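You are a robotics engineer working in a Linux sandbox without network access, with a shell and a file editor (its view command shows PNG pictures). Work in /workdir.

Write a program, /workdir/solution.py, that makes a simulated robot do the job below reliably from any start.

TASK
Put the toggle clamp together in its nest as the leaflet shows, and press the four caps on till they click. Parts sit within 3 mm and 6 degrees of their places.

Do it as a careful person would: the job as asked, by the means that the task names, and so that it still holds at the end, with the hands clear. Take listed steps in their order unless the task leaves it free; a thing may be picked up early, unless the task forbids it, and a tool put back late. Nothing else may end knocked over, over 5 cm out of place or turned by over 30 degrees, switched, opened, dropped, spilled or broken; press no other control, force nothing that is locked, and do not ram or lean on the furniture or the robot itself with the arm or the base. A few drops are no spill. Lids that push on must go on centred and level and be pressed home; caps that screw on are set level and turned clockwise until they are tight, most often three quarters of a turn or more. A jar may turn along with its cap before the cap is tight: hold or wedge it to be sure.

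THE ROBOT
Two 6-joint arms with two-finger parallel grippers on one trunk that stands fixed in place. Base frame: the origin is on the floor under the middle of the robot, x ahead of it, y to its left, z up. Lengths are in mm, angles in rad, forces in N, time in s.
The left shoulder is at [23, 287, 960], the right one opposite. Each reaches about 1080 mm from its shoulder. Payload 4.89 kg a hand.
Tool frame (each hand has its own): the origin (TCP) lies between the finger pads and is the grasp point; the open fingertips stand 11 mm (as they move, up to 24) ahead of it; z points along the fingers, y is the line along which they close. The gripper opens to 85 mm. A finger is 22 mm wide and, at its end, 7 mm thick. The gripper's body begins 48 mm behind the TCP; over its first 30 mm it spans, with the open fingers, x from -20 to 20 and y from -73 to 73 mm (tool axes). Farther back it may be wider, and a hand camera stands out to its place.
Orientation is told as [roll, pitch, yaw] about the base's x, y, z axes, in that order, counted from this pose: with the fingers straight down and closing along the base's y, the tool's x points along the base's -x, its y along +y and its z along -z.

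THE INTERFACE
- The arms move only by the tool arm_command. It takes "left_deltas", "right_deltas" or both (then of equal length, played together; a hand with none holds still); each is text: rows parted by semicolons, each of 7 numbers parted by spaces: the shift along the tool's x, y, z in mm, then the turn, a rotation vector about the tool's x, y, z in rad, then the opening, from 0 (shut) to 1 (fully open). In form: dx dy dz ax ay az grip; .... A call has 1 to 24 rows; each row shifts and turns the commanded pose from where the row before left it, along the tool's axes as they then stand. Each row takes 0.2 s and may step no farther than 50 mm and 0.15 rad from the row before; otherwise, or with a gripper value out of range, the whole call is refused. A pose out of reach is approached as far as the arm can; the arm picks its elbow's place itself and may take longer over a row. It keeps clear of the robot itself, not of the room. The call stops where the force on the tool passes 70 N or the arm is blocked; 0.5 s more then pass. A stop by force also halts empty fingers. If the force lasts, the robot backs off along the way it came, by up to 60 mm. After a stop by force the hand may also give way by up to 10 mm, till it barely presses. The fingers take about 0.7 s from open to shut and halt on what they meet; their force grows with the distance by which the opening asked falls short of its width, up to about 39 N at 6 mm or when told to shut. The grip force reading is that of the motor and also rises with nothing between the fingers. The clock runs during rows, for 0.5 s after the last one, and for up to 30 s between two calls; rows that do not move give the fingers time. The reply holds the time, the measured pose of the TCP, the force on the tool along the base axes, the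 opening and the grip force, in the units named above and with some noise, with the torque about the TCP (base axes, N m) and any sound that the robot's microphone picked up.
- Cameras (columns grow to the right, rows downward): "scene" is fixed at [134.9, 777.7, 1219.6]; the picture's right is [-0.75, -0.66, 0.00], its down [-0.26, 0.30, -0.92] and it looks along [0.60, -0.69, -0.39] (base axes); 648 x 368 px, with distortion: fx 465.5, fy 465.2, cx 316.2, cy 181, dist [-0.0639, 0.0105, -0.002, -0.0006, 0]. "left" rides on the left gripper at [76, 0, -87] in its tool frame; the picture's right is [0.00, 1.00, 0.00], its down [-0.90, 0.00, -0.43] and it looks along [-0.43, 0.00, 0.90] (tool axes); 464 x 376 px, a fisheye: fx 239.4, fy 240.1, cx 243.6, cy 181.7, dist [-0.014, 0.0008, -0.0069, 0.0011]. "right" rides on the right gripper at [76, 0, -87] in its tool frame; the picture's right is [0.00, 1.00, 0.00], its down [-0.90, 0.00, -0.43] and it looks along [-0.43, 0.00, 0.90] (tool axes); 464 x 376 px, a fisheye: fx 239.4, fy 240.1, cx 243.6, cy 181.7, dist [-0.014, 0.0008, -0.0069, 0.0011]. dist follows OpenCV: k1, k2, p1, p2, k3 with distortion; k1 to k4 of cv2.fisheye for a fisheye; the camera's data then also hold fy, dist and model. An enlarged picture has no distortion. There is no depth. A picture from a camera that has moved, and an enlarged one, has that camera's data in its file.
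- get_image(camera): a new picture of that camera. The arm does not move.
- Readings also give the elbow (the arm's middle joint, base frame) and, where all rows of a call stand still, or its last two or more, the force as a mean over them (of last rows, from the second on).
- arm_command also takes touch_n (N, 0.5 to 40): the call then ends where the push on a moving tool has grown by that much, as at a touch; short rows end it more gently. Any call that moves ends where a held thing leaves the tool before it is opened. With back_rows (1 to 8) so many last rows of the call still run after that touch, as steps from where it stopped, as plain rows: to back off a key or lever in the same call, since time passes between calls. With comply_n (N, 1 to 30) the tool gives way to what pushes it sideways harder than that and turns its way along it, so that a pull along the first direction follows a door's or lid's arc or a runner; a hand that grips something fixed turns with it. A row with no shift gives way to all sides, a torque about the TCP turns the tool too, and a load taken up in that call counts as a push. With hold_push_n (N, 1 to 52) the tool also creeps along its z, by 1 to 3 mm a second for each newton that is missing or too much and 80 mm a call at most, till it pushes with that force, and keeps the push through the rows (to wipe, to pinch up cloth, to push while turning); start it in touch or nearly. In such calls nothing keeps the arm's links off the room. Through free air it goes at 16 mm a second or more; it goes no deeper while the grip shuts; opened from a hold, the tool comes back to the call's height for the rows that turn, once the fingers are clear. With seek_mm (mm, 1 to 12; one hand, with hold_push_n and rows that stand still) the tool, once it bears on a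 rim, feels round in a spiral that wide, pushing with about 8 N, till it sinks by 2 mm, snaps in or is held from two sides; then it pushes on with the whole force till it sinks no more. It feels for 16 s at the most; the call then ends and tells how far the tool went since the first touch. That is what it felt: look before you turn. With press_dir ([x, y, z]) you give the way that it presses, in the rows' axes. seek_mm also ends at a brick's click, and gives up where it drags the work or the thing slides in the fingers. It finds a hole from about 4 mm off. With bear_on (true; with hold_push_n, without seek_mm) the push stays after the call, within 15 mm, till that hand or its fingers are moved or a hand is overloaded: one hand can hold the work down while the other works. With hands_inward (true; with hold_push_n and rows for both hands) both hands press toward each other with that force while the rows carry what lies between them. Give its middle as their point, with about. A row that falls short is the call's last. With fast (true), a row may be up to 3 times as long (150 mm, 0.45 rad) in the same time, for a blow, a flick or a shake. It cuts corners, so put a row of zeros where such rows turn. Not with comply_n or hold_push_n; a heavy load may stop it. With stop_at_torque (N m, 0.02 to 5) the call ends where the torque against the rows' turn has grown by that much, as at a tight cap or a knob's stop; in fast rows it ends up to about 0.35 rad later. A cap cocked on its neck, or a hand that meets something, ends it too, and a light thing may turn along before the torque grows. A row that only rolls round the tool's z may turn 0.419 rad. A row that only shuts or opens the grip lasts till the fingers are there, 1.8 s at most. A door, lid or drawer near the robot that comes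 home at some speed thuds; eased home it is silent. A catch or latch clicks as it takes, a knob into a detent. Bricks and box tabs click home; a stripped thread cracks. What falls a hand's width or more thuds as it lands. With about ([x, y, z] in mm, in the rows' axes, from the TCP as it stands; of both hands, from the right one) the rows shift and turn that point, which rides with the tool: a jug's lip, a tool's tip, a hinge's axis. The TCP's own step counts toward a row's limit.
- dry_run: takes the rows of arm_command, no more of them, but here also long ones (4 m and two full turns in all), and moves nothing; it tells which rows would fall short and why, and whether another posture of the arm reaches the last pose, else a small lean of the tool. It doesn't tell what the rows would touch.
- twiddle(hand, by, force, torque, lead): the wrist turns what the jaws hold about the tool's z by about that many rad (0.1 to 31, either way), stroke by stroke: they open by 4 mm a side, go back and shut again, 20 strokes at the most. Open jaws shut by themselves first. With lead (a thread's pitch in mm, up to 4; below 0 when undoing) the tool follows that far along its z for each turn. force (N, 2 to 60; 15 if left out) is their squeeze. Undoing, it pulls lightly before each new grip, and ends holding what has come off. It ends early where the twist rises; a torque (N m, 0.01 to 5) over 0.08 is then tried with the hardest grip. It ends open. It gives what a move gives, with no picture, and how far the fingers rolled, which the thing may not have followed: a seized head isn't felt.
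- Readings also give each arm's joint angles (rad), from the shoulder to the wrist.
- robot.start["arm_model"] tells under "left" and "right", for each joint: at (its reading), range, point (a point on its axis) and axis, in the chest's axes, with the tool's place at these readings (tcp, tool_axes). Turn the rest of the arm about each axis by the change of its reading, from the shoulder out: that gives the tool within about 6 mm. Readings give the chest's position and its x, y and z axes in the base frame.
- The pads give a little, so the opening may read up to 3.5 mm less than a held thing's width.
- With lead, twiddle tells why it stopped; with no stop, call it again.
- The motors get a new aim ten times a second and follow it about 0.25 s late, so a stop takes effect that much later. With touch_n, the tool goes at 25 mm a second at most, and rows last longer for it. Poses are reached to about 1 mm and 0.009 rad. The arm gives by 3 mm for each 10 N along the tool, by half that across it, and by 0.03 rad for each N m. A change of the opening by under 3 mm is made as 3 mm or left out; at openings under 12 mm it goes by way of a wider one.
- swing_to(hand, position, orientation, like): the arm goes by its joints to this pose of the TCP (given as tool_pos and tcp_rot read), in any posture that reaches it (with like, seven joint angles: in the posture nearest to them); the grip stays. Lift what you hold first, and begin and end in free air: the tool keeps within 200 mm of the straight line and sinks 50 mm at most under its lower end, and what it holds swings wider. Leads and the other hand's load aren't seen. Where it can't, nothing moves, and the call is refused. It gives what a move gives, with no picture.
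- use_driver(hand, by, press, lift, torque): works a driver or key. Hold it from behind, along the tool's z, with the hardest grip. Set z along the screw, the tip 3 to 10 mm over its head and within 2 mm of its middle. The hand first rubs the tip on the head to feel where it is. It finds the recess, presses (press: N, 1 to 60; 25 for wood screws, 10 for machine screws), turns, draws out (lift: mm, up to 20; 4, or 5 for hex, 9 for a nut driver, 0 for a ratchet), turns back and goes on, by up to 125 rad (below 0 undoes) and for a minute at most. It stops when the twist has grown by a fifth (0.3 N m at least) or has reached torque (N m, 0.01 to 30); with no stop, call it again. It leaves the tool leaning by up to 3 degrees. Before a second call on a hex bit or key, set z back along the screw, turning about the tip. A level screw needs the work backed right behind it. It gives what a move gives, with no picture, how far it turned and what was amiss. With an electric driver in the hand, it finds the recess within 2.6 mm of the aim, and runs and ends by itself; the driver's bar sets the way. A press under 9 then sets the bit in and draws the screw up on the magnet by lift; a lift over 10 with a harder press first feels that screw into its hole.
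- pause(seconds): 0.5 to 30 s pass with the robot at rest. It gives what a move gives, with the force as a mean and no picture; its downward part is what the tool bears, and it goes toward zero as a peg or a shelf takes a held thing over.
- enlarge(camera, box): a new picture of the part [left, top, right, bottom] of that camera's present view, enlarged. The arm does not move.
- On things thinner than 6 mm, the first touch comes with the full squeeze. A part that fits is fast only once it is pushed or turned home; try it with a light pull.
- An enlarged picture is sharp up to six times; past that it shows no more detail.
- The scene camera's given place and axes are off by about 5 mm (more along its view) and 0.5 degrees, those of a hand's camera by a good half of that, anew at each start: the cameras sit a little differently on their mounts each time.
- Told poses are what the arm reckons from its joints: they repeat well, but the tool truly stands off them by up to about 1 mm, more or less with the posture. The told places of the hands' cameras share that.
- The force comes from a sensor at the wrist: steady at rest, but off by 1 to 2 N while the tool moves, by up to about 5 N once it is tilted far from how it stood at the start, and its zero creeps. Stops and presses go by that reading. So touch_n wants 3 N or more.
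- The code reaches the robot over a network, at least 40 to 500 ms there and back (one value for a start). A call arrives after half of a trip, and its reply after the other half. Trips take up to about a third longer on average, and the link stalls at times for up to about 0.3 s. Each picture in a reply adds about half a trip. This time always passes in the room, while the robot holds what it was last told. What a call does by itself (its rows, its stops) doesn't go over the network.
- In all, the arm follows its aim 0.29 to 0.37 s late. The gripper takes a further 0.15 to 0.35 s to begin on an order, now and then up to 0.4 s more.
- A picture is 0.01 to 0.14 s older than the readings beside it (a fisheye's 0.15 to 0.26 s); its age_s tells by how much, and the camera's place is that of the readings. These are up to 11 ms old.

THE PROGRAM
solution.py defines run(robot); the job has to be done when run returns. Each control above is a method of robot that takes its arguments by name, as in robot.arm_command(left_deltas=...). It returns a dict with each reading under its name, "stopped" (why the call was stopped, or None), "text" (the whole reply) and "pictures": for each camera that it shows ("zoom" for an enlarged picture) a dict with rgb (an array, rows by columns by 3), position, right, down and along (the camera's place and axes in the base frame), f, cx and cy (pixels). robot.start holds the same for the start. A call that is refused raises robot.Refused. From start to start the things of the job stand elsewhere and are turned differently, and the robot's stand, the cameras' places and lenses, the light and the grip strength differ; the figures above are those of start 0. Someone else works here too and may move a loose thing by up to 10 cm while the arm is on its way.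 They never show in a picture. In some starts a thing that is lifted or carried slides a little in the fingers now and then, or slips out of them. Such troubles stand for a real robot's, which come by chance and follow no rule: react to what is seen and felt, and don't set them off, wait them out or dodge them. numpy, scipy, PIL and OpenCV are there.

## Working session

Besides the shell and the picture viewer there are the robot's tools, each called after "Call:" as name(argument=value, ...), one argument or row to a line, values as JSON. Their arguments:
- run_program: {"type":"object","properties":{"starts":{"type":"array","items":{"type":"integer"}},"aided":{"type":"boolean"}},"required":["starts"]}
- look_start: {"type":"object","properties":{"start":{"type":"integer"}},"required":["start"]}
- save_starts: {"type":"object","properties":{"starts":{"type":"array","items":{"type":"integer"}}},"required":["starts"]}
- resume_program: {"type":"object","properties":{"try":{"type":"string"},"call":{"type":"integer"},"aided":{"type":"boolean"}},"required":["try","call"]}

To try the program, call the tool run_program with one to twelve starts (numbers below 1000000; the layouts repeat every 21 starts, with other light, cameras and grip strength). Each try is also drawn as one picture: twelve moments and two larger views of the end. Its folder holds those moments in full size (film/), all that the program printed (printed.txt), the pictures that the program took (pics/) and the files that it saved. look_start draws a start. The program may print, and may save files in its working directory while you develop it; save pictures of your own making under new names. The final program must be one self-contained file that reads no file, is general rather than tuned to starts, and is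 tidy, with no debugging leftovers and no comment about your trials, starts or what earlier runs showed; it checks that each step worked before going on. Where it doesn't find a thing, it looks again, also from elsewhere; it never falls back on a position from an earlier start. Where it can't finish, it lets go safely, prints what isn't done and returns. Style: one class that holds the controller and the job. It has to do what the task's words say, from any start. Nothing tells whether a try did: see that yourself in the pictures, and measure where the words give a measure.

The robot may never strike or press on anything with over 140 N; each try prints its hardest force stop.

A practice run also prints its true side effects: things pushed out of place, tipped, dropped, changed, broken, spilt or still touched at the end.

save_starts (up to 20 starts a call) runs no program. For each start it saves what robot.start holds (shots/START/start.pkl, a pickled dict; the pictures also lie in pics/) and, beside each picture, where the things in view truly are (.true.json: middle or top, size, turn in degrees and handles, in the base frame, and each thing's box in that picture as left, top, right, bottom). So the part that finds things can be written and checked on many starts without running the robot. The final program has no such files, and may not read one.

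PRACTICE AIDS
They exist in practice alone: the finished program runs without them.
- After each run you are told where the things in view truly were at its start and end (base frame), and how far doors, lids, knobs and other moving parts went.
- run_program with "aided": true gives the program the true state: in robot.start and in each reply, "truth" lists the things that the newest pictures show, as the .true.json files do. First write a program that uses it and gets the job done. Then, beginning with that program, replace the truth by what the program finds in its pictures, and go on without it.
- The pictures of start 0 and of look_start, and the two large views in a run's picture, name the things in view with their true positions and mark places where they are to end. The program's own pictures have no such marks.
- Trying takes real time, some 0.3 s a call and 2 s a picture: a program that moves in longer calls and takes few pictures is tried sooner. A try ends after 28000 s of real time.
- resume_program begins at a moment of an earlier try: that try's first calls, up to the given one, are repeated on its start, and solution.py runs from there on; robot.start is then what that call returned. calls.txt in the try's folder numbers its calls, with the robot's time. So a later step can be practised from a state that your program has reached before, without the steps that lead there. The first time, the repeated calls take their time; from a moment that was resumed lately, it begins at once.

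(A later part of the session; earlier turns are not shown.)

```bash
cd /workdir && sed -n 1,420p solution.py
```

```text
"""Assemble the toggle clamp in its nest, in the order of the leaflet.

Lengths are in mm, angles in rad and poses are 4 x 4 matrices. The nest's frame has its origin on the
plate under socket A, x along the plate toward the spindle's block, y away from the label and z up.
"""
from functools import cache, reduce
from itertools import product
from types import SimpleNamespace

import cv2
import numpy as np
from scipy.optimize import least_squares
from scipy.spatial.transform import Rotation

HANDS = ("right", "left")
UP = np.array([0.0, 0.0, 1.0])
FINGERS_DOWN = np.diag([-1.0, 1.0, -1.0])
FULL_GAP = 85.0
NOMINAL_BENCH_HEIGHT = 740.0
BENCH_BROWN = np.array([144.0, 109.0, 86.0])
WALL_GAP = 10.0  # between the bench and the walls
LEAFLET_OUTLINE, LEAFLET_SLOPE = ((-210, 0), (210, 0), (210, 297), (-210, 297)), np.radians(60)
STAND_MIDDLE, STAND_EXTENT = (0, 148.5, -150), (210, 148.5, 150)  # the leaflet and all behind it, in its frame
PLATE = 8.0  # thickness of the nest's plate and of the parts board
SOCKETS = {"A": (0.0, 0.0), "B": (-1.0, 33.0), "C": (0.0, 68.0), "D": (50.0, 66.0)}
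SOCKET_FLOOR, PIN_TIP = 13.0, 49.0
FIXTURES, SMALL = ("board", "rest"), ("pin", "bush", "cap")
TILTS = {"pin": (0, 95.8), "bush": (0, 90), "cap": (0, 90), "lower cheek": (-9,), "spindle": (92,)}  # at rest, degrees
ROUND = (*SMALL, "spindle")

# A grip is a point between the pads, the turn that lays y along the closing line, the part's width there and
# the extents in x and z of the faces that the pads touch.
GRIPS = {
    "pin": [((0, 0, 19), (0, 0, 0), 8, (0, 0), (-12, 12))],
    "bush": [((0, 0, 6), (0, 0, 0), 14, (0, 0), (-6, 6))],
    "cap": [((0, 0, 6), (0, 0, 0), 16, (0, 0), (-6, 5.5))],
    "spindle": [((0, 0, -39), (0, 0, 0), 8, (0, 0), (-20, 20))],
    "link": [((0, 17.5, 4), (0, 0, np.pi / 2), 19, (-17, 17), (-4, 2))],
    "lower cheek": [((9, -1.5, 2), (0, 0, 0), 35, (-18, 16), (-2, 2))],
    "upper cheek": [((32, -17, 12), (0, 0, 0), 4, (-30, 30), (-8, 7))],
    "arm": [((x, -1.7, 6), (0, 0, 0), 22.5, (-20, 20), (-6, 6)) for x in (40, 60)],
    "handle": [((-0.2, 7, 6), (0, 0, np.pi / 2), 23.7, (-12, 13), (-6, 6))],
}
CHEEK_FACES = [((x, y, 2), (np.pi / 2, 0, 0), 4, (-10, 10), (-12, 12))
               for x, y in ((-4, -2), (54, -2), (50, 30), (50, 64))]
ROUGH_GRIPS = {  # good enough to shift a part, not to fit it; from any side
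    "bush": [((0, 0, 6), (np.pi / 2, 0, 0), 12, (-5, 5), (-5, 5))],
    "cap": [((0, 0, 6.5), (np.pi / 2, 0, 0), 13, (-2, 2), (-2, 2))],
    "spindle": [((0, 0, z), (0, 0, 0), width, (0, 0), (-half, half))
                for z, width, half in ((-73, 20, 8), (0, 8, 11), (15, 13.6, 3))],
    "link": [((0, 17.5, 2), (np.pi / 2, 0, 0), 4, (-8, 8), (-24, 24)), ((0, 17.5, 4), (0, 0, 0), 54, (-2, 2), (-4, 2))],
    "arm": [*(((x, -1.7, 6), (0, 0, 0), 22.5, (-20, 20), (-6, 6)) for x in (22, 60, 80, 100)),
            *(((x, -1.7, 6), (np.pi / 2, 0, 0), 12, (-20, 20), (-11, 11)) for x in (25, 75, 105))],
    "handle": [((-66, 33, 6), (0, 0, 0), 22, (-20, 12), (-7, 7)),
               ((-66, 33, 6), (np.pi / 2, 0, 0), 18, (-20, 12), (-9, 9)), *GRIPS["handle"]],
    "lower cheek": [*(((0, y, 2), (bank, 0, 0), width, (-9, 25), (top - 4, top)) for bank, y, width, top in
                      ((-0.3, -1.5, 36, -3), (-0.14, -1.5, 36, 0), (0.14, -2, 37, 0), (0.3, -3, 38, -3))),
                    ((32, -17, -8), (0, 0, 0), 4, (-30, 30), (-7, 8)), *CHEEK_FACES],
    "upper cheek": [((9, -1.5, 2), (0, 0, 0), 35, (-18, 16), (-2, 2)), *GRIPS["upper cheek"], *CHEEK_FACES],
}

TOPPLES = ((0.85, 0), (-0.85, 0), (0, 1.1), (0, -1.1))  # leans from which a flat part falls back on its underside
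SLANTS = ((0, 0.6, -1), (0.6, 0, -1), (-0.6, 0, -1))  # lines of sight for checking the work
SEAT_SPREADS = ((0.7, 0.7, 1.5, 0.01, 0.01, 0.015), (2, 2, 8, 0.15, 0.15, 0.03))  # of a part seated, and not
CAMERA_SPREAD = (2, 2, 3, 0.005, 0.005, 0.005)  # how far a hand camera may sit from its told place
PLAY = 3.0  # between each open finger and the part
TOUCH = 4.0  # N
DRAG = 30.0  # how far a part is slid when the fingers cannot get around it
CRUISE = 72.0  # only a part that has fallen may reach this height, so hands travel above it
TIME_LIMIT = 3000.0  # s

ARM_BASE = {"left": np.array([60.0, 420.0, 960.0]), "right": np.array([60.0, -420.0, 960.0])}
WRIST_OFFSET = {"left": -134.0, "right": 134.0}
UPPER_ARM, FOREARM, WRIST_LINK, WRIST_TO_TCP = 425.0, 392.0, 100.0, 242.0
ARM_RADIUS = 62.0
TUCKED = (-0.2, 1.9, 0.0, 0.0)  # shoulder, elbow, pitch and bank of an arm that is drawn back


# ---------------------------------------------------------------- poses

inverse = np.linalg.inv
length = np.linalg.norm


def turn(x=0.0, y=0.0, z=0.0):
    """The rotation matrix of a rotation vector."""
    return cv2.Rodrigues(np.array([x, y, z], float))[0]


def turns(amounts, axis):
    """The matrices of many rotations about one axis (0, 1 or 2)."""
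    return Rotation.from_rotvec(np.outer(amounts, np.eye(3)[axis])).as_matrix()


def angles(rotation):
    """The rotation vector of a rotation matrix."""
    return Rotation.from_matrix(rotation).as_rotvec()


def pose(place=(0, 0, 0), rotation=np.eye(3)):
    result = np.eye(4)
    result[:3, :3], result[:3, 3] = rotation, place
    return result


def shifted(poses, by):
    result = np.array(poses)
    result[..., :3, 3] += by
    return result


def carry(frame, points):
    """Points that are told in a frame, in the axes in which the frame is told."""
    return np.asarray(points, float) @ frame[:3, :3].T + frame[:3, 3]


def carry_all(frames, points):
    return points @ frames[:, :3, :3].transpose(0, 2, 1) + frames[:, None, :3, 3]


def unit(vectors):
    return vectors / np.maximum(np.linalg.norm(vectors, axis=-1, keepdims=True), 1e-9)


def ramp(values, low, high):
    """0 at low and 1 at high, and so beyond them."""
    return np.clip((values - low) / (high - low), 0, 1)


def circle(count):
    return np.arange(count) * 2 * np.pi / count


def disc(radius):
    return np.uint8(np.hypot(*np.mgrid[-int(radius):int(radius) + 1, -int(radius):int(radius) + 1]) <= radius + 0.3)


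def on_socket(socket, z, rotation=np.eye(3)):
    return pose((*SOCKETS[socket], z), rotation)


# The leaflet: each part and its seat, in order.
STEPS = [*(("pin", on_socket(socket, SOCKET_FLOOR)) for socket in "ABCD"),
         ("lower cheek", on_socket("A", 20)), ("link", on_socket("B", 20, turn(z=-1 / 35))),
         ("bush", on_socket("A", 24)), ("bush", on_socket("D", 24)),
         ("handle", on_socket("A", 24)), ("arm", on_socket("C", 24)),
         ("link", on_socket("B", 36, turn(z=-1 / 35))), ("upper cheek", on_socket("A", 36)),
         *(("cap", on_socket(socket, 40)) for socket in "ABCD"),
         ("spindle", pose((130.4, 66, 30), turn(x=-np.pi / 2)))]


# ---------------------------------------------------------------- shapes

def trace(corners, step, closed=True):
    """Evenly spread points along a polygon, and its direction at each."""
    corners = np.asarray(corners, float)
    points, ways = [], []
    for a, b in zip(corners if closed else corners[:-1], np.roll(corners, -1, 0)):
        count = max(1, round(length(b - a) / step))
        points.append(a + (np.arange(count)[:, None] + 0.5) / count * (b - a))
        ways.append(np.tile(unit(b - a), (count, 1)))
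    return np.vstack(points), np.vstack(ways)


def ring(radius, centre=(0, 0), count=24):
    return np.add(centre, radius * np.c_[np.cos(circle(count)), np.sin(circle(count))])


def box(x0, x1, y0, y1):
    return [(x0, y0), (x1, y0), (x1, y1), (x0, y1)]


def at_height(points, z):
    return np.c_[points, np.full(len(points), float(z))]


def stencil(outlines):
    """A test for points that lie clearly within the first outline and outside the others."""
    low, high = np.min(outlines[0], 0) - 1, np.max(outlines[0], 0) + 1
    scale = min(8.0, 900 / max(high - low))
    mask = np.zeros(np.ceil((high - low) * scale).astype(int)[::-1], np.uint8)
    for index, outline in enumerate(outlines):
        cv2.fillPoly(mask, [np.int32((np.array(outline) - low) * scale * 16)], int(index == 0), shift=4)
    mask = cv2.erode(mask, np.ones((5, 5), np.uint8)).astype(bool)

    def within(x, y):
        column = np.clip((x - low[0]) * scale + 0.5, 0, mask.shape[1] - 1).astype(int)
        return mask[np.clip((y - low[1]) * scale + 0.5, 0, mask.shape[0] - 1).astype(int), column]
    return within


def prism(colour, outline, z0, z1, holes=(), step=2.5, rims=None):
    """A plate with round holes (x, y, radius). While it lies flat, pictures show its edges at the heights rims."""
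    loops = [np.array(outline, float)] + [ring(r, (x, y)) for x, y, r in holes]
    within = stencil(loops)
    low, high = loops[0].min(0), loops[0].max(0)
    grain = max(0.7, max(high - low) / 450)
    x, y = np.meshgrid(np.arange(low[0], high[0], grain), np.arange(low[1], high[1], grain))
    face = np.c_[x.ravel(), y.ravel()][within(x, y).ravel()]
    wall = np.vstack([trace(loop, grain)[0] for loop in loops])
    skin = [at_height(face, z0), at_height(face, z1)] + [at_height(wall, z) for z in np.arange(z0, z1 + 0.1, 0.8)]
    traces = [trace(loop, step) for loop in loops]
    edges, all_edges = ([(at_height(points, z), at_height(ways, 0)) for points, ways in traces for z in heights]
                        for heights in ((z0, z1) if rims is None else rims, (z0, z1)))
    sides = unit(np.roll(loops[0], -1, 0) - loops[0])
    corners = loops[0][(sides * np.roll(sides, 1, 0)).sum(1) < 0.5]
    all_edges += [trace([(*corner, z0), (*corner, z1)], step, False) for corner in corners]
    return SimpleNamespace(
        colour=colour, skin=np.vstack(skin), edges=edges, all_edges=all_edges, flanks=[],
        holds=lambda p: within(p[..., 0], p[..., 1]) & (p[..., 2] > z0 + 0.2) & (p[..., 2] < z1 - 0.2))


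def lathe(colour, profile, rims, centre=(0, 0)):
    """A turned body: its profile (radius, z) runs up the outside; the rims are looked for in pictures."""
    profile = np.array(profile, float)
    within = stencil([profile if profile[:, 0].min() > 0 else np.where(profile == 0, (-2, 0), profile)])
    skin = [at_height(ring(r, centre, int(9 * r) + 1), z) for r, z in trace(profile, 0.7)[0] if r > 0]
    edges = []
    for r, z in rims:
        points, ways = trace(ring(r, centre, max(12, round(4 * r))), np.inf)
        edges.append((at_height(centre + r * unit(points - centre), z), at_height(ways, 0)))
    flanks = [trace((a, b), 1.5, False) for a, b in zip(profile, profile[1:]) if b[1] - a[1] > 2.5 and a[0] > 0]
    return SimpleNamespace(
        colour=colour, skin=np.vstack(skin), edges=edges, all_edges=edges, flanks=flanks, centre=np.array(centre),
        holds=lambda p: within(np.hypot(p[..., 0] - centre[0], p[..., 1] - centre[1]), p[..., 2]))


def thinned(points, step):
    return points[np.unique(np.round(points / step) @ (1, 4096, 4096 ** 2), return_index=True)[1]]


def shape(*solids):
    skin = np.vstack([solid.skin for solid in solids])
    middle = (skin.min(0) + skin.max(0)) / 2
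    edges = [edge for solid in solids for edge in solid.edges]
    return SimpleNamespace(solids=solids, skin=skin, middle=middle, radius=length(skin - middle, axis=1).max(),
                           sparse=thinned(skin, 3),
                           points=np.vstack([e[0] for e in edges]), ways=np.vstack([e[1] for e in edges]))


def all_round(form):
    """A shape with the edges that it may show in any attitude: all but the seams between its solids."""
    points, ways = [], []
    for solid in form.solids:
        for spots, directions in solid.all_edges:
            inward = spots + unit(solid.skin.mean(0) - spots) * 0.4 + np.sign(solid.skin.mean(0) - spots) * 0.4
            free = ~np.any([other.holds(inward) & (other is not solid) for other in form.solids], 0)
            points.append(spots[free])
            ways.append(directions[free])
    return SimpleNamespace(**{**vars(form), "points": np.vstack(points), "ways": np.vstack(ways)})


def post(radius, top, centre):
    return lathe("dark", [(0, 0), (radius, 0), (radius, top), (0, top)], [(radius, top)], centre)


@cache
def build_shapes():
    """The parts and fixtures, each in its own frame. A flat part's origin lies under one of its holes."""
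    cheek = [(-17, -19), (67, -19), (67, 16), (63.2, 72), (56.2, 79.5), (44, 79.5), (37, 72), (25, 16),
             (-9, 16), (-17, 8)]
    cheek_holes = [(0, 0, 4.4), (50, 66, 4.4)]
    flange = box(-17, 67, -19, -15)
    link = [(9.5 * np.cos(a), 9.5 * np.sin(a) + (35 if k < 9 else 0))
            for k, a in enumerate(np.r_[np.linspace(0, np.pi, 9), np.linspace(np.pi, 2 * np.pi, 9)])]
    arm = [(-11, -5), (-4, -13), (126, -13), (126, 9), (-4, 10), (-11, 5)]
    handle = [(-12, -5), (-5.5, -12), (5, -12), (12, -5), (11.5, 39), (5.5, 45), (-12, 45), (-12, 41), (-50.5, 40.5),
              (-50.5, 25.5), (-12, 21)]
    sleeve = [(-135, 25), (-132, 22), (-53.5, 22), (-50.5, 25), (-50.5, 41), (-53.5, 44), (-132, 44), (-135, 41)]
    socket = [(0, 0), (10.4, 0), (10.4, 20), (6.9, 20), (6.9, SOCKET_FLOOR), (0, SOCKET_FLOOR)]
    pad = [(0, -83), (8, -83), (10, -81), (10, -65), (6, -60), (0, -60)]
    nut = [(4, 0), (6.8, 0), (6.8, 6.7), (4, 6.7)]
    return {
        "pin": shape(lathe("brass", [(0, 0), (6.55, 0), (6.55, 6.1), (4, 6.1), (4, 31), (2.25, 36), (0, 36)],
                           [(6.55, 0), (6.55, 6.1), (2.25, 36)])),
        "bush": shape(lathe("bronze", [(4.4, 0), (7, 0), (7, 12), (4.4, 12)],
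                            [(6.9, 0.2), (6.9, 11.8), (4.7, 0.2), (4.7, 11.8)])),
        "cap": shape(lathe("dark", [(4.3, 0), (8, 0), (8, 11.5), (4, 12.7), (0, 13), (0, 11), (4.3, 11)],
                           [(7.9, 0.1), (8, 11.5), (4.5, 0)])),
        "link": shape(prism("brass", link, 0, 4, [(0, 0, 4.4), (0, 35, 4.4)], step=2)),
        "lower cheek": shape(prism("steel", cheek, 0, 4, cheek_holes, rims=[4]),
                             prism("steel", flange, -15, 0.5, rims=[-15], step=5)),
        "upper cheek": shape(prism("steel", cheek, 0, 4, cheek_holes, rims=[4]),
                             prism("steel", flange, 3.5, 19, rims=[19], step=4)),
        "arm": shape(prism("steel", arm, 0, 12, [(0, 0, 4.4), (50, -2, 7.4)], rims=[12]),
                     prism("steel", box(125, 136, -13, 9), 0, 2, rims=[]),
                     prism("steel", box(134.8, 144, -13, 9), 0, 12, rims=[12])),
        "handle": shape(prism("steel", handle, 0, 12, [(0, 0, 7.4), (-1, 33, 4.4)], rims=[12], step=2),
                        prism("red", sleeve, -3, 15, rims=[13.5], step=6)),
        "spindle": shape(lathe("dark", pad, [(8, -83), (6, -60)]),
                         lathe("steel", [(0, -61), (4, -61), (4, 25.3), (0, 25.3)], [(3.8, 25.3)]),
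                         *(lathe("steel", np.add(nut, (0, z)), [(6.5, z), (6.5, z + 6.7)]) for z in (-18.4, 11.7))),
        "nest": shape(prism("blue", box(-145, 159.5, -40, 100), -PLATE, 0, rims=[-0.3], step=8),
                      *(lathe("dark", socket, [(10.37, 20), (6.9, 20)], centre) for centre in SOCKETS.values()),
                      post(7, 20.4, (49.2, 5.1)), post(7, 24.3, (97.4, 66.1)), post(8, 20.8, (-100, 33.4)),
                      prism("dark", box(118.3, 141.9, -9.7, 2.3), 0, 19.8, rims=[19.8]),
                      prism("steel", box(-114, -36, -34, -16), -1, 0.2, rims=[]),
                      *(prism("dark", ring(7, centre), 0, 6, rims=[]) for centre in product((-133, 149), (-28, 88.5)))),
        "board": shape(prism("wood", box(-100, 100, -85, 85), 0, PLATE, rims=[PLATE], step=8),
                       *(prism("wood", box(-4, 96, y - 3, y + 3), 0, 18, rims=[18], step=8) for y in (44, 66)),
                       *(prism("steel", ring(3, (x, 56), 8), 0, 18, rims=[18]) for x in (-74, -29))),
        "rest": shape(prism("wood", box(-120, 120, -50, 50), 0, 4, rims=[4], step=8),
                      *(prism("wood", box(-120, 120, y - 4, y + 4), 0, 24, rims=[24], step=8) for y in (-30, 12))),
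        "bench": shape(prism("bench", box(-590, 610, -220, 480), -PLATE - 3, -PLATE, rims=[-PLATE], step=20)),
        "leaflet": shape(prism("steel", LEAFLET_OUTLINE, -3, 0, rims=[0], step=8)),
    }


def fingertip(gap):
    """How far the fingertips stand ahead of the TCP at an opening."""
    return np.sqrt(57.15 ** 2 - (gap / 2 - 5.8) ** 2) - 32.55


def gripper_boxes(gap):
    """The gripper as boxes [[low corner], [high corner]] in the tool's frame."""
    tip, inner = fingertip(gap), gap / 2
    finger = np.array([[(-11, inner, tip - 37.5), (11, inner + 7, tip)],
                       [(-7.5, inner + 6, tip - 42), (7.5, inner + 13.5, tip - 6)],
                       [(-19.5, inner, tip - 65), (19.5, inner + 16, tip - 38)],
                       [(-14, inner + 14, tip - 70), (14, inner + 34, tip - 44)]])
    body = [[(-20, -42, -100), (20, 42, -48)], [(-14, -73, -95), (14, 73, -52)], [(-38, -38, -215), (38, 38, -100)],
            [(-57, -17, -122), (-28, 17, -82)], [(38, -6, -127), (70, 6, -103)], [(65, -15, -118), (98, 15, -83)]]
    return np.concatenate([finger, np.sort(finger * (1, -1, 1), axis=1), body])


def box_skin(corners, step):
    axes = [np.linspace(a, b, int(np.ceil((b - a) / step)) + 1) for a, b in zip(*corners)]
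    points = np.stack(np.meshgrid(*axes), -1).reshape(-1, 3)
    return points[((points == corners[0]) | (points == corners[1])).any(1)]


@cache
def gripper_skin(width):
    """Points on the gripper, both shut on a part of this width and opened around it."""
    return np.vstack([box_skin(corners, step) for gap in (width, width + 2 * PLAY)
                      for corners, step in zip(gripper_boxes(gap), 2 * [4, 5, 8, 9] + 6 * [14])])


@cache
def gripper_hull(gap):
    """Fewer points on the gripper, at one opening."""
    return thinned(np.vstack([box_skin(corners, 20) for corners in gripper_boxes(gap)]), 10)


def fingertip_corners(width):
    sides = (-width / 2 - PLAY - 7, -width / 2, width / 2, width / 2 + PLAY + 7)
    return at_height(np.array(list(product((-11, 0, 11), sides))), fingertip(width + 2 * PLAY))


def holds_for(name, grip, rough):
    """The poses of the tool, in a part's frame, that take it by a grip, and what speaks against each."""
    form, centre, axes, width, along, up = build_shapes()[name], grip[0], turn(*grip[1]), *grip[2:]
    leans = circle(48) if name in ROUND else circle(72) if rough else np.radians(np.arange(-45, 46, 5))
    pad = np.array(list(product(np.arange(-9, 9.1, 2.25), (0.4, 1.2, 2.2, 3.3, 4.5, 6, 8.5, 11))))
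    faces = np.mgrid[along[0]:along[1] + 0.1:1, 0:1, up[0]:up[1] + 0.1:0.5].reshape(3, -1).T
    body = (thinned(form.skin, 2) - centre) @ axes
    body = body[np.abs(body[:, 1]) < width / 2 + 40]
    boxes = gripper_boxes(width + 2 * PLAY)[[0, 1, 2, 8]] + [(-1.5, 0, 0), (1.5, 0, 0.5)]
    boxes[0, 0, 1] -= PLAY - 0.9
    tools, costs = [], []
    for rotation in turns(leans, 1) @ FINGERS_DOWN:
        places = np.c_[pad[:, 0], 0 * pad[:, 0], fingertip(width) - pad[:, 1]]
        touched, skin = faces @ rotation + places[:, None], body @ rotation + places[:, None]
        bite = np.minimum(11 - np.abs(touched[..., 0]), fingertip(width) - touched[..., 2])
        skin[..., 1] = np.abs(skin[..., 1])
        free = ~np.any([((skin > low) & (skin < high)).all(2).any(1) for low, high in boxes], 0)
        for place, depth in zip(places[free & (bite.max(1) > 1.95)], bite[free & (bite.max(1) > 1.95)]):
            contact = faces[depth > 0.3]
            lever = length(centre + axes @ contact.mean(0) - form.sparse.mean(0))
            costs.append(0.4 * rough + 2 / depth.max() + 5 / (length(np.ptp(contact, axis=0)) + 0.5) + lever / 100)
            tools.append(pose(centre, axes @ rotation) @ pose(-place))
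    flips = [np.eye(4)] if name in ROUND else [np.eye(4), pose(rotation=turn(z=np.pi))]
    return SimpleNamespace(tools=np.vstack([tools @ flip for flip in flips]), costs=np.tile(costs, len(flips)),
                           width=width)


@cache
def all_holds(name, rough):
    return [holds_for(name, grip, rough) for grip in (ROUGH_GRIPS if rough else GRIPS).get(name, ())]


def along_pads(tool):
    """The steepest way up that keeps to the plane of the finger pads."""
    return unit(UP - tool[2, 1] * tool[:3, 1])


def twins(name, frame):
    """The poses at which a part looks as it does at frame."""
    if name in ROUND:
        rolls = np.arctan2(frame[2, 1], frame[2, 0]) + np.array((0, -0.35, 0.35) if name in SMALL else (0,))
        spins = circle(48) if abs(frame[2, 2]) > 0.7 else np.r_[rolls, rolls + np.pi]
        frames = np.array([frame @ pose(rotation=turn(z=spin)) for spin in spins])
        return np.vstack([frames, frames @ pose((0, 0, 12), turn(y=np.pi))]) if name == "bush" else frames
    flips = np.pi * np.eye(4, 3)[::-1] if name == "link" else np.zeros((1, 3))
    return np.array([frame @ pose((0, 17.5, 2), turn(*flip)) @ pose((0, -17.5, -2)) for flip in flips])


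def attitudes(name):
    """Rotations that spread evenly over all the ways in which a part may lie or lean."""
    result = []
    for tilt in np.radians(np.arange(0, 91 if name in ("bush", "link") else 181, 15 if name in ROUND else 22.5)):
        spins = [0] if name in ROUND else circle(max(1, round(14 * np.sin(tilt))))
        yaws = circle(max(1, round((24 if name in SMALL else 48) * (np.sin(tilt) if name in ROUND else 1))))
        result += [turn(z=yaw) @ turn(x=tilt) @ turn(z=spin) for spin in spins for yaw in yaws]
    return result


def outline_from(form, eye):
    """The edges and flanks of a shape, seen from eye (in the shape's frame): points and directions."""
    points, ways = [form.points], [form.ways]
    for solid in form.solids:
        for spots, slopes in solid.flanks:
            off = eye[:2] - solid.centre
            cosine = (spots[:, 0] + slopes[:, 0] / slopes[:, 1] * (eye[2] - spots[:, 1])) / max(length(off), 1e-6)
            seen = np.abs(cosine) < 0.9
            for side in (-1, 1):
                azimuth = np.arctan2(off[1], off[0]) + side * np.arccos(cosine[seen])
                out = np.c_[np.cos(azimuth), np.sin(azimuth)]
                points.append(np.c_[solid.centre + out * spots[seen, :1], spots[seen, 1]])
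                ways.append(np.c_[out * slopes[seen, :1], slopes[seen, 1]])
```

Call:
run_program(
  starts=[92,93,94,95,96,101,103,144,146,152],
)

```text
start 92: the program ran to its end; ended at 986 s after 444 calls; force stops 0; side effects: none; picture: runs/020_start92/film.png
truly, at the start (base frame, mm): pivot pin middle [599.0, -275.0, 758.0], turned 16.0 degrees; pivot pin middle [840.0, -549.0, 758.0], turned 148.0 degrees; pivot pin middle [662.0, -296.0, 758.0], turned -152.0 degrees; pivot pin middle [600.0, -112.0, 758.0], turned 176.0 degrees; lower base cheek middle [680.0, 143.0, 742.0], turned -2.0 degrees; toggle link middle [874.0, -398.0, 760.0], turned -91.0 degrees; upper base cheek middle [883.0, 243.0, 773.0], turned -95.0 degrees; toggle link middle [873.0, -450.0, 760.0], turned -91.0 degrees; bronze bush middle [791.0, -371.0, 754.0], turned 135.0 degrees; clamp arm middle [779.0, 276.0, 746.0], turned -83.0 degrees; clamp handle middle [640.0, -437.0, 749.0], turned -91.0 degrees; clamp spindle middle [641.0, 273.0, 748.0], turned -19.0 degrees; push cap middle [692.0, -4.0, 746.0], turned -25.0 degrees; push cap middle [936.0, -218.0, 746.0], turned 104.0 degrees; push cap middle [692.0, -245.0, 746.0], turned -126.0 degrees; push cap middle [840.0, -97.0, 754.0], turned 139.0 degrees
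truly, at the end (base frame, mm): pivot pin middle [856.0, -30.0, 779.0], turned 34.0 degrees; pivot pin middle [854.0, -80.0, 779.0], turned -128.0 degrees; pivot pin middle [821.0, -29.0, 779.0], turned -148.0 degrees; pivot pin middle [788.0, -30.0, 779.0], turned -171.0 degrees; lower base cheek middle [819.0, -55.0, 762.0], turned -90.0 degrees; toggle link middle [839.0, -29.0, 770.0], turned -91.0 degrees; upper base cheek middle [819.0, -55.0, 794.0], turned -90.0 degrees; toggle link middle [839.0, -30.0, 786.0], turned -91.0 degrees; bronze bush middle [789.0, -30.0, 778.0], turned 157.0 degrees; clamp arm middle [855.0, -96.0, 778.0], turned -90.0 degrees; clamp handle middle [805.0, 32.0, 778.0], turned -90.0 degrees; clamp spindle middle [826.0, -159.0, 778.0], turned -90.0 degrees; push cap middle [788.0, -30.0, 795.0], turned -41.0 degrees; push cap middle [856.0, -30.0, 795.0], turned 123.0 degrees; push cap middle [854.0, -80.0, 795.0], turned -118.0 degrees; push cap middle [821.0, -29.0, 795.0], turned 98.0 degrees
The clamp is assembled and its four caps have clicked.

start 93: the program ran to its end; ended at 988 s after 437 calls; force stops 0; side effects: none; picture: runs/020_start93/film.png
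truly, at the start (base frame, mm): pivot pin middle [741.0, 2.0, 758.0], turned 158.0 degrees; pivot pin middle [898.0, -46.0, 766.0], turned -74.0 degrees; pivot pin middle [755.0, -336.0, 758.0], turned -69.0 degrees; pivot pin middle [700.0, -407.0, 758.0], turned 166.0 degrees; lower base cheek middle [1029.0, 397.0, 745.0], turned -121.0 degrees; toggle link middle [943.0, -328.0, 760.0], turned -90.0 degrees; bronze bush middle [656.0, -77.0, 746.0], turned 57.0 degrees; upper base cheek middle [907.0, 263.0, 773.0], turned -105.0 degrees; toggle link middle [943.0, -380.0, 760.0], turned -90.0 degrees; bronze bush middle [840.0, -189.0, 746.0], turned -152.0 degrees; clamp arm middle [710.0, 116.0, 746.0], turned 41.0 degrees; clamp handle middle [710.0, -204.0, 749.0], turned -119.0 degrees; clamp spindle middle [776.0, 377.0, 748.0], turned -23.0 degrees; push cap middle [879.0, 4.0, 754.0], turned -163.0 degrees; push cap middle [1078.0, -399.0, 746.0], turned 149.0 degrees; push cap middle [993.0, -57.0, 746.0], turned -86.0 degrees
truly, at the end (base frame, mm): pivot pin middle [871.0, 21.0, 779.0], turned 145.0 degrees; pivot pin middle [906.0, 20.0, 779.0], turned -35.0 degrees; pivot pin middle [904.0, -30.0, 779.0], turned -168.0 degrees; lower base cheek middle [869.0, -5.0, 762.0], turned -90.0 degrees; toggle link middle [889.0, 20.0, 770.0], turned -92.0 degrees; bronze bush middle [838.0, 20.0, 778.0], turned 69.0 degrees; upper base cheek middle [869.0, -5.0, 794.0], turned -90.0 degrees; toggle link middle [889.0, 20.0, 786.0], turned -92.0 degrees; bronze bush middle [904.0, -30.0, 778.0], turned -55.0 degrees; clamp arm middle [904.0, -46.0, 778.0], turned -91.0 degrees; clamp handle middle [855.0, 82.0, 778.0], turned -90.0 degrees; clamp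 spindle middle [875.0, -109.0, 778.0], turned -90.0 degrees; push cap middle [838.0, 20.0, 795.0], turned -79.0 degrees; push cap middle [904.0, -30.0, 795.0], turned 172.0 degrees; push cap middle [871.0, 21.0, 795.0], turned -81.0 degrees; push cap middle [906.0, 20.0, 795.0], turned -146.0 degrees
The clamp is assembled and its four caps have clicked.

start 94: the program ran to its end; ended at 1518 s after 654 calls; force stops 0; side effects: none; picture: runs/020_start94/film.png
truly, at the start (base frame, mm): pivot pin middle [1033.0, -476.0, 758.0], turned 110.0 degrees; pivot pin middle [667.0, -292.0, 758.0], turned -151.0 degrees; pivot pin middle [701.0, -141.0, 758.0], turned 0.0 degrees; pivot pin middle [716.0, -356.0, 758.0], turned -176.0 degrees; lower base cheek middle [753.0, 211.0, 742.0], turned 85.0 degrees; toggle link middle [916.0, -372.0, 760.0], turned -91.0 degrees; bronze bush middle [790.0, 49.0, 754.0], turned 80.0 degrees; upper base cheek middle [884.0, 198.0, 773.0], turned -94.0 degrees; toggle link middle [915.0, -424.0, 760.0], turned -91.0 degrees; bronze bush middle [833.0, -61.0, 754.0], turned 127.0 degrees; clamp arm middle [621.0, 283.0, 746.0], turned -97.0 degrees; clamp handle middle [784.0, -542.0, 749.0], turned -169.0 degrees; clamp spindle middle [675.0, 251.0, 748.0], turned -1.0 degrees; push cap middle [917.0, -55.0, 746.0], turned -45.0 degrees; push cap middle [620.0, -331.0, 746.0], turned 69.0 degrees; push cap middle [692.0, -176.0, 746.0], turned 0.0 degrees
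truly, at the end (base frame, mm): pivot pin middle [788.0, -30.0, 779.0], turned -148.0 degrees; pivot pin middle [821.0, -29.0, 779.0], turned -57.0 degrees; pivot pin middle [856.0, -30.0, 779.0], turned -159.0 degrees; lower base cheek middle [819.0, -55.0, 762.0], turned -90.0 degrees; toggle link middle [839.0, -30.0, 770.0], turned -92.0 degrees; bronze bush middle [789.0, -30.0, 778.0], turned 68.0 degrees; upper base cheek middle [819.0, -55.0, 794.0], turned -90.0 degrees; toggle link middle [839.0, -30.0, 786.0], turned -91.0 degrees; clamp arm middle [854.0, -97.0, 778.0], turned -91.0 degrees; clamp handle middle [805.0, 31.0, 778.0], turned -90.0 degrees; clamp spindle middle [824.0, -161.0, 778.0], turned -90.0 degrees; push cap middle [788.0, -30.0, 795.0], turned -46.0 degrees; push cap middle [854.0, -80.0, 795.0], turned 90.0 degrees; push cap middle [821.0, -29.0, 795.0], turned 2.0 degrees; push cap middle [856.0, -30.0, 795.0], turned -45.0 degrees
The clamp is assembled and its four caps have clicked.

start 95: the program ran to its end; ended at 978 s after 441 calls; force stops 0; side effects: none; picture: runs/020_start95/film.png
truly, at the start (base frame, mm): pivot pin middle [749.0, -108.0, 766.0], turned -56.0 degrees; pivot pin middle [765.0, -229.0, 758.0], turned 124.0 degrees; pivot pin middle [709.0, -124.0, 758.0], turned -162.0 degrees; pivot pin middle [862.0, -15.0, 766.0], turned -170.0 degrees; lower base cheek middle [711.0, 504.0, 742.0], turned -9.0 degrees; toggle link middle [959.0, -375.0, 760.0], turned -103.0 degrees; bronze bush middle [636.0, -183.0, 746.0], turned -170.0 degrees; upper base cheek middle [855.0, 317.0, 773.0], turned -91.0 degrees; toggle link middle [947.0, -425.0, 760.0], turned -103.0 degrees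; bronze bush middle [936.0, -19.0, 746.0], turned -62.0 degrees; clamp arm middle [648.0, 150.0, 746.0], turned 134.0 degrees; clamp handle middle [648.0, -27.0, 749.0], turned -44.0 degrees; clamp spindle middle [642.0, 324.0, 748.0], turned -25.0 degrees; push cap middle [646.0, -403.0, 746.0], turned 131.0 degrees; push cap middle [609.0, -133.0, 746.0], turned 144.0 degrees; push cap middle [824.0, -59.0, 754.0], turned 70.0 degrees
truly, at the end (base frame, mm): pivot pin middle [821.0, 21.0, 779.0], turned -57.0 degrees; pivot pin middle [854.0, -30.0, 779.0], turned 133.0 degrees; pivot pin middle [856.0, 20.0, 779.0], turned -146.0 degrees; lower base cheek middle [819.0, -5.0, 762.0], turned -90.0 degrees; toggle link middle [838.0, 20.0, 770.0], turned 88.0 degrees; bronze bush middle [854.0, -30.0, 778.0], turned -165.0 degrees; upper base cheek middle [819.0, -5.0, 794.0], turned -90.0 degrees; toggle link middle [839.0, 21.0, 786.0], turned -92.0 degrees; bronze bush middle [788.0, 20.0, 778.0], turned -61.0 degrees; clamp arm middle [855.0, -47.0, 778.0], turned -90.0 degrees; clamp handle middle [804.0, 81.0, 778.0], turned -89.0 degrees; clamp spindle middle [826.0, -110.0, 778.0], turned -90.0 degrees; push cap middle [854.0, -30.0, 795.0], turned 164.0 degrees; push cap middle [856.0, 20.0, 795.0], turned 179.0 degrees; push cap middle [788.0, 20.0, 795.0], turned 96.0 degrees; push cap middle [821.0, 21.0, 795.0], turned 1.0 degrees
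The clamp is assembled and its four caps have clicked.

start 96: the program ran to its end; ended at 945 s after 435 calls; force stops 0; side effects: none; picture: runs/020_start96/film.png
truly, at the start (base frame, mm): pivot pin middle [899.0, -267.0, 758.0], turned -130.0 degrees; pivot pin middle [996.0, -173.0, 758.0], turned 137.0 degrees; pivot pin middle [761.0, -368.0, 758.0], turned -117.0 degrees; pivot pin middle [865.0, -204.0, 766.0], turned -112.0 degrees; lower base cheek middle [779.0, 60.0, 742.0], turned -155.0 degrees; toggle link middle [943.0, -428.0, 760.0], turned -90.0 degrees; bronze bush middle [900.0, 3.0, 754.0], turned 158.0 degrees; upper base cheek middle [925.0, 162.0, 773.0], turned -85.0 degrees; toggle link middle [943.0, -480.0, 760.0], turned -90.0 degrees; bronze bush middle [675.0, -442.0, 746.0], turned 56.0 degrees; clamp arm middle [660.0, 127.0, 746.0], turned 114.0 degrees; clamp handle middle [684.0, -290.0, 749.0], turned -97.0 degrees; clamp spindle middle [797.0, 250.0, 748.0], turned 1.0 degrees; push cap middle [881.0, -111.0, 754.0], turned 96.0 degrees; push cap middle [1008.0, -224.0, 746.0], turned -157.0 degrees; push cap middle [815.0, -486.0, 754.0], turned 121.0 degrees
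truly, at the end (base frame, mm): pivot pin middle [906.0, -80.0, 779.0], turned -101.0 degrees; pivot pin middle [904.0, -130.0, 779.0], turned -90.0 degrees; pivot pin middle [838.0, -80.0, 779.0], turned -103.0 degrees; lower base cheek middle [869.0, -105.0, 762.0], turned -90.0 degrees; toggle link middle [889.0, -79.0, 770.0], turned -91.0 degrees; bronze bush middle [839.0, -80.0, 778.0], turned 166.0 degrees; upper base cheek middle [869.0, -105.0, 794.0], turned -90.0 degrees; toggle link middle [889.0, -80.0, 786.0], turned -92.0 degrees; bronze bush middle [905.0, -130.0, 778.0], turned 76.0 degrees; clamp arm middle [904.0, -146.0, 778.0], turned -91.0 degrees; clamp handle middle [855.0, -18.0, 778.0], turned -90.0 degrees; clamp spindle middle [874.0, -210.0, 778.0], turned -90.0 degrees; push cap middle [871.0, -79.0, 795.0], turned 127.0 degrees; push cap middle [906.0, -80.0, 795.0], turned -142.0 degrees; push cap middle [904.0, -130.0, 795.0], turned 144.0 degrees; push cap middle [838.0, -80.0, 795.0], turned 120.0 degrees
The clamp is assembled and its four caps have clicked.

start 101: the program ran to its end; ended at 869 s after 418 calls; force stops 0; side effects: none; picture: runs/020_start101/film.png
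truly, at the start (base frame, mm): pivot pin middle [509.0, -554.0, 758.0], turned -31.0 degrees; pivot pin middle [737.0, -688.0, 758.0], turned 24.0 degrees; pivot pin middle [719.0, -645.0, 758.0], turned -22.0 degrees; pivot pin middle [641.0, -565.0, 766.0], turned -138.0 degrees; lower base cheek middle [801.0, -521.0, 751.0], turned -18.0 degrees; toggle link middle [499.0, -833.0, 760.0], turned -141.0 degrees; bronze bush middle [669.0, -588.0, 754.0], turned 167.0 degrees; upper base cheek middle [957.0, -363.0, 773.0], turned -131.0 degrees; toggle link middle [459.0, -866.0, 760.0], turned -141.0 degrees; bronze bush middle [596.0, -614.0, 754.0], turned 116.0 degrees; clamp arm middle [916.0, -236.0, 746.0], turned -128.0 degrees; clamp handle middle [341.0, -603.0, 749.0], turned -126.0 degrees; clamp spindle middle [792.0, -207.0, 748.0], turned -35.0 degrees; push cap middle [759.0, -659.0, 746.0], turned 13.0 degrees; push cap middle [468.0, -510.0, 746.0], turned 174.0 degrees; push cap middle [534.0, -458.0, 746.0], turned 180.0 degrees
truly, at the end (base frame, mm): pivot pin middle [689.0, -590.0, 779.0], turned -31.0 degrees; pivot pin middle [726.0, -556.0, 779.0], turned 33.0 degrees; pivot pin middle [702.0, -530.0, 779.0], turned -13.0 degrees; pivot pin middle [678.0, -507.0, 779.0], turned -79.0 degrees; lower base cheek middle [682.0, -547.0, 762.0], turned -135.0 degrees; toggle link middle [714.0, -543.0, 770.0], turned -137.0 degrees; bronze bush middle [690.0, -590.0, 778.0], turned 158.0 degrees; upper base cheek middle [682.0, -547.0, 794.0], turned -135.0 degrees; toggle link middle [714.0, -543.0, 786.0], turned -137.0 degrees; bronze bush middle [678.0, -507.0, 778.0], turned 126.0 degrees; clamp arm middle [678.0, -602.0, 778.0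], turned -135.0 degrees; clamp handle middle [733.0, -475.0, 778.0], turned -135.0 degrees; clamp spindle middle [613.0, -628.0, 778.0], turned -135.0 degrees; push cap middle [702.0, -530.0, 795.0], turned 20.0 degrees; push cap middle [726.0, -556.0, 795.0], turned -179.0 degrees; push cap middle [678.0, -507.0, 795.0], turned 165.0 degrees
The clamp is assembled and its four caps have clicked.

start 103: the program ran to its end; ended at 958 s after 434 calls; force stops 0; side effects: none; picture: runs/020_start103/film.png
truly, at the start (base frame, mm): pivot pin middle [706.0, -185.0, 758.0], turned 116.0 degrees; pivot pin middle [705.0, -134.0, 758.0], turned -18.0 degrees; pivot pin middle [734.0, -281.0, 758.0], turned -95.0 degrees; pivot pin middle [669.0, -121.0, 758.0], turned -13.0 degrees; lower base cheek middle [752.0, 351.0, 742.0], turned 1.0 degrees; toggle link middle [924.0, -328.0, 760.0], turned -97.0 degrees; bronze bush middle [1030.0, -441.0, 746.0], turned -44.0 degrees; upper base cheek middle [873.0, 316.0, 773.0], turned -103.0 degrees; toggle link middle [918.0, -380.0, 760.0], turned -97.0 degrees; bronze bush middle [917.0, -143.0, 746.0], turned -14.0 degrees; clamp arm middle [652.0, 62.0, 746.0], turned -145.0 degrees; clamp handle middle [620.0, -332.0, 749.0], turned -61.0 degrees; clamp spindle middle [677.0, 231.0, 748.0], turned -4.0 degrees; push cap middle [869.0, -468.0, 746.0], turned 53.0 degrees; push cap middle [826.0, -9.0, 754.0], turned 88.0 degrees; push cap middle [937.0, -87.0, 746.0], turned -108.0 degrees
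truly, at the end (base frame, mm): pivot pin middle [856.0, 20.0, 779.0], turned 133.0 degrees; pivot pin middle [788.0, 20.0, 779.0], turned -12.0 degrees; pivot pin middle [854.0, -30.0, 779.0], turned -77.0 degrees; pivot pin middle [821.0, 21.0, 779.0], turned -11.0 degrees; lower base cheek middle [819.0, -6.0, 763.0], turned -90.0 degrees; toggle link middle [839.0, 20.0, 770.0], turned -91.0 degrees; bronze bush middle [855.0, -31.0, 778.0], turned 26.0 degrees; upper base cheek middle [820.0, -6.0, 794.0], turned -90.0 degrees; toggle link middle [839.0, 20.0, 786.0], turned -91.0 degrees; bronze bush middle [788.0, 19.0, 778.0], turned 4.0 degrees; clamp arm middle [855.0, -47.0, 778.0], turned -90.0 degrees; clamp handle middle [805.0, 81.0, 778.0], turned -90.0 degrees; clamp spindle middle [827.0, -110.0, 778.0], turned -90.0 degrees; push cap middle [854.0, -30.0, 795.0], turned 121.0 degrees; push cap middle [788.0, 20.0, 795.0], turned 97.0 degrees; push cap middle [821.0, 21.0, 795.0], turned -98.0 degrees
The clamp is assembled and its four caps have clicked.

start 144: the program ran to its end; ended at 1036 s after 439 calls; force stops 0; side effects: none; picture: runs/020_start144/film.png
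truly, at the start (base frame, mm): pivot pin middle [614.0, -405.0, 758.0], turned -151.0 degrees; pivot pin middle [881.0, -179.0, 758.0], turned 137.0 degrees; pivot pin middle [838.0, 76.0, 766.0], turned 110.0 degrees; pivot pin middle [948.0, -105.0, 758.0], turned 96.0 degrees; lower base cheek middle [816.0, 492.0, 758.0], turned -161.0 degrees; toggle link middle [913.0, -367.0, 760.0], turned -98.0 degrees; bronze bush middle [686.0, -158.0, 746.0], turned -67.0 degrees; upper base cheek middle [867.0, 315.0, 773.0], turned -83.0 degrees; toggle link middle [905.0, -418.0, 760.0], turned -98.0 degrees; bronze bush middle [713.0, -219.0, 746.0], turned -86.0 degrees; clamp arm middle [656.0, 115.0, 746.0], turned -155.0 degrees; clamp handle middle [662.0, -331.0, 749.0], turned -165.0 degrees; clamp spindle middle [642.0, 335.0, 748.0], turned 8.0 degrees; push cap middle [644.0, -151.0, 746.0], turned 1.0 degrees; push cap middle [696.0, 20.0, 746.0], turned -175.0 degrees; push cap middle [917.0, -296.0, 754.0], turned -103.0 degrees
truly, at the end (base frame, mm): pivot pin middle [854.0, -30.0, 779.0], turned -123.0 degrees; pivot pin middle [856.0, 20.0, 779.0], turned 153.0 degrees; pivot pin middle [788.0, 20.0, 779.0], turned 100.0 degrees; pivot pin middle [821.0, 21.0, 779.0], turned 100.0 degrees; lower base cheek middle [819.0, -5.0, 762.0], turned -90.0 degrees; toggle link middle [839.0, 21.0, 770.0], turned -91.0 degrees; bronze bush middle [789.0, 20.0, 778.0], turned -52.0 degrees; upper base cheek middle [820.0, -5.0, 794.0], turned -90.0 degrees; toggle link middle [839.0, 21.0, 786.0], turned -92.0 degrees; bronze bush middle [855.0, -30.0, 778.0], turned -78.0 degrees; clamp arm middle [855.0, -47.0, 778.0], turned -90.0 degrees; clamp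 handle middle [805.0, 81.0, 778.0], turned -90.0 degrees; clamp spindle middle [825.0, -110.0, 778.0], turned -91.0 degrees; push cap middle [856.0, 20.0, 795.0], turned 20.0 degrees; push cap middle [788.0, 20.0, 795.0], turned -165.0 degrees; push cap middle [854.0, -30.0, 795.0], turned -144.0 degrees
The clamp is assembled and its four caps have clicked.

start 146: the program ran to its end; ended at 1065 s after 467 calls; force stops 0; side effects: none; picture: runs/020_start146/film.png
truly, at the start (base frame, mm): pivot pin middle [788.0, -418.0, 766.0], turned -56.0 degrees; pivot pin middle [893.0, -325.0, 766.0], turned -34.0 degrees; pivot pin middle [890.0, -250.0, 758.0], turned 178.0 degrees; pivot pin middle [830.0, -246.0, 758.0], turned -111.0 degrees; lower base cheek middle [909.0, 376.0, 758.0], turned -100.0 degrees; toggle link middle [902.0, -418.0, 760.0], turned -91.0 degrees; bronze bush middle [839.0, -419.0, 754.0], turned 165.0 degrees; upper base cheek middle [888.0, 257.0, 773.0], turned -100.0 degrees; toggle link middle [900.0, -470.0, 760.0], turned -91.0 degrees; bronze bush middle [1092.0, -292.0, 746.0], turned -165.0 degrees; clamp arm middle [680.0, 84.0, 746.0], turned 48.0 degrees; clamp handle middle [705.0, -298.0, 749.0], turned 98.0 degrees; clamp spindle middle [774.0, 226.0, 748.0], turned 10.0 degrees; push cap middle [612.0, -301.0, 746.0], turned 174.0 degrees; push cap middle [647.0, -51.0, 746.0], turned 79.0 degrees; push cap middle [793.0, -493.0, 754.0], turned -54.0 degrees
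truly, at the end (base frame, mm): pivot pin middle [855.0, -80.0, 779.0], turned -34.0 degrees; pivot pin middle [856.0, -30.0, 779.0], turned -13.0 degrees; pivot pin middle [822.0, -29.0, 779.0], turned -147.0 degrees; pivot pin middle [788.0, -30.0, 779.0], turned -78.0 degrees; lower base cheek middle [819.0, -55.0, 762.0], turned -90.0 degrees; toggle link middle [839.0, -29.0, 770.0], turned -92.0 degrees; bronze bush middle [789.0, -30.0, 778.0], turned -167.0 degrees; upper base cheek middle [820.0, -55.0, 794.0], turned -90.0 degrees; toggle link middle [839.0, -30.0, 786.0], turned -92.0 degrees; clamp arm middle [855.0, -97.0, 778.0], turned -90.0 degrees; clamp handle middle [805.0, 31.0, 778.0], turned -89.0 degrees; clamp spindle middle [825.0, -161.0, 778.0], turned -89.0 degrees; push cap middle [856.0, -30.0, 795.0], turned -172.0 degrees; push cap middle [821.0, -29.0, 795.0], turned 39.0 degrees; push cap middle [788.0, -30.0, 795.0], turned 65.0 degrees; push cap middle [854.0, -80.0, 795.0], turned 36.0 degrees
The clamp is assembled and its four caps have clicked.

start 152: the program ran to its end; ended at 864 s after 384 calls; force stops 0; side effects: none; picture: runs/020_start152/film.png
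truly, at the start (base frame, mm): pivot pin middle [508.0, -718.0, 758.0], turned -140.0 degrees; pivot pin middle [458.0, -582.0, 758.0], turned -117.0 degrees; pivot pin middle [237.0, -868.0, 758.0], turned -135.0 degrees; pivot pin middle [455.0, -427.0, 758.0], turned 20.0 degrees; lower base cheek middle [631.0, -371.0, 742.0], turned -176.0 degrees; toggle link middle [407.0, -830.0, 760.0], turned -128.0 degrees; bronze bush middle [562.0, -431.0, 746.0], turned -88.0 degrees; upper base cheek middle [854.0, -407.0, 773.0], turned -137.0 degrees; toggle link middle [375.0, -871.0, 760.0], turned -128.0 degrees; bronze bush middle [597.0, -535.0, 754.0], turned 10.0 degrees; clamp arm middle [904.0, -151.0, 746.0], turned 160.0 degrees; clamp handle middle [315.0, -588.0, 749.0], turned -151.0 degrees; clamp spindle middle [840.0, -256.0, 748.0], turned -39.0 degrees; push cap middle [510.0, -436.0, 746.0], turned -87.0 degrees; push cap middle [475.0, -491.0, 746.0], turned -165.0 degrees; push cap middle [491.0, -667.0, 746.0], turned -86.0 degrees
truly, at the end (base frame, mm): pivot pin middle [655.0, -556.0, 779.0], turned -125.0 degrees; pivot pin middle [607.0, -507.0, 779.0], turned -104.0 degrees; pivot pin middle [631.0, -530.0, 779.0], turned 9.0 degrees; lower base cheek middle [611.0, -547.0, 762.0], turned -135.0 degrees; toggle link middle [643.0, -543.0, 770.0], turned -137.0 degrees; bronze bush middle [608.0, -508.0, 778.0], turned -99.0 degrees; upper base cheek middle [611.0, -547.0, 794.0], turned -135.0 degrees; toggle link middle [643.0, -543.0, 786.0], turned -136.0 degrees; bronze bush middle [619.0, -589.0, 778.0], turned -56.0 degrees; clamp arm middle [607.0, -601.0, 778.0], turned -136.0 degrees; clamp handle middle [662.0, -475.0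, 778.0], turned -134.0 degrees; clamp spindle middle [540.0, -624.0, 778.0], turned -135.0 degrees; push cap middle [607.0, -508.0, 795.0], turned -103.0 degrees; push cap middle [655.0, -556.0, 795.0], turned -158.0 degrees; push cap middle [619.0, -590.0, 795.0], turned -71.0 degrees; push cap middle [631.0, -530.0, 795.0], turned 145.0 degrees
The clamp is assembled and its four caps have clicked.
```

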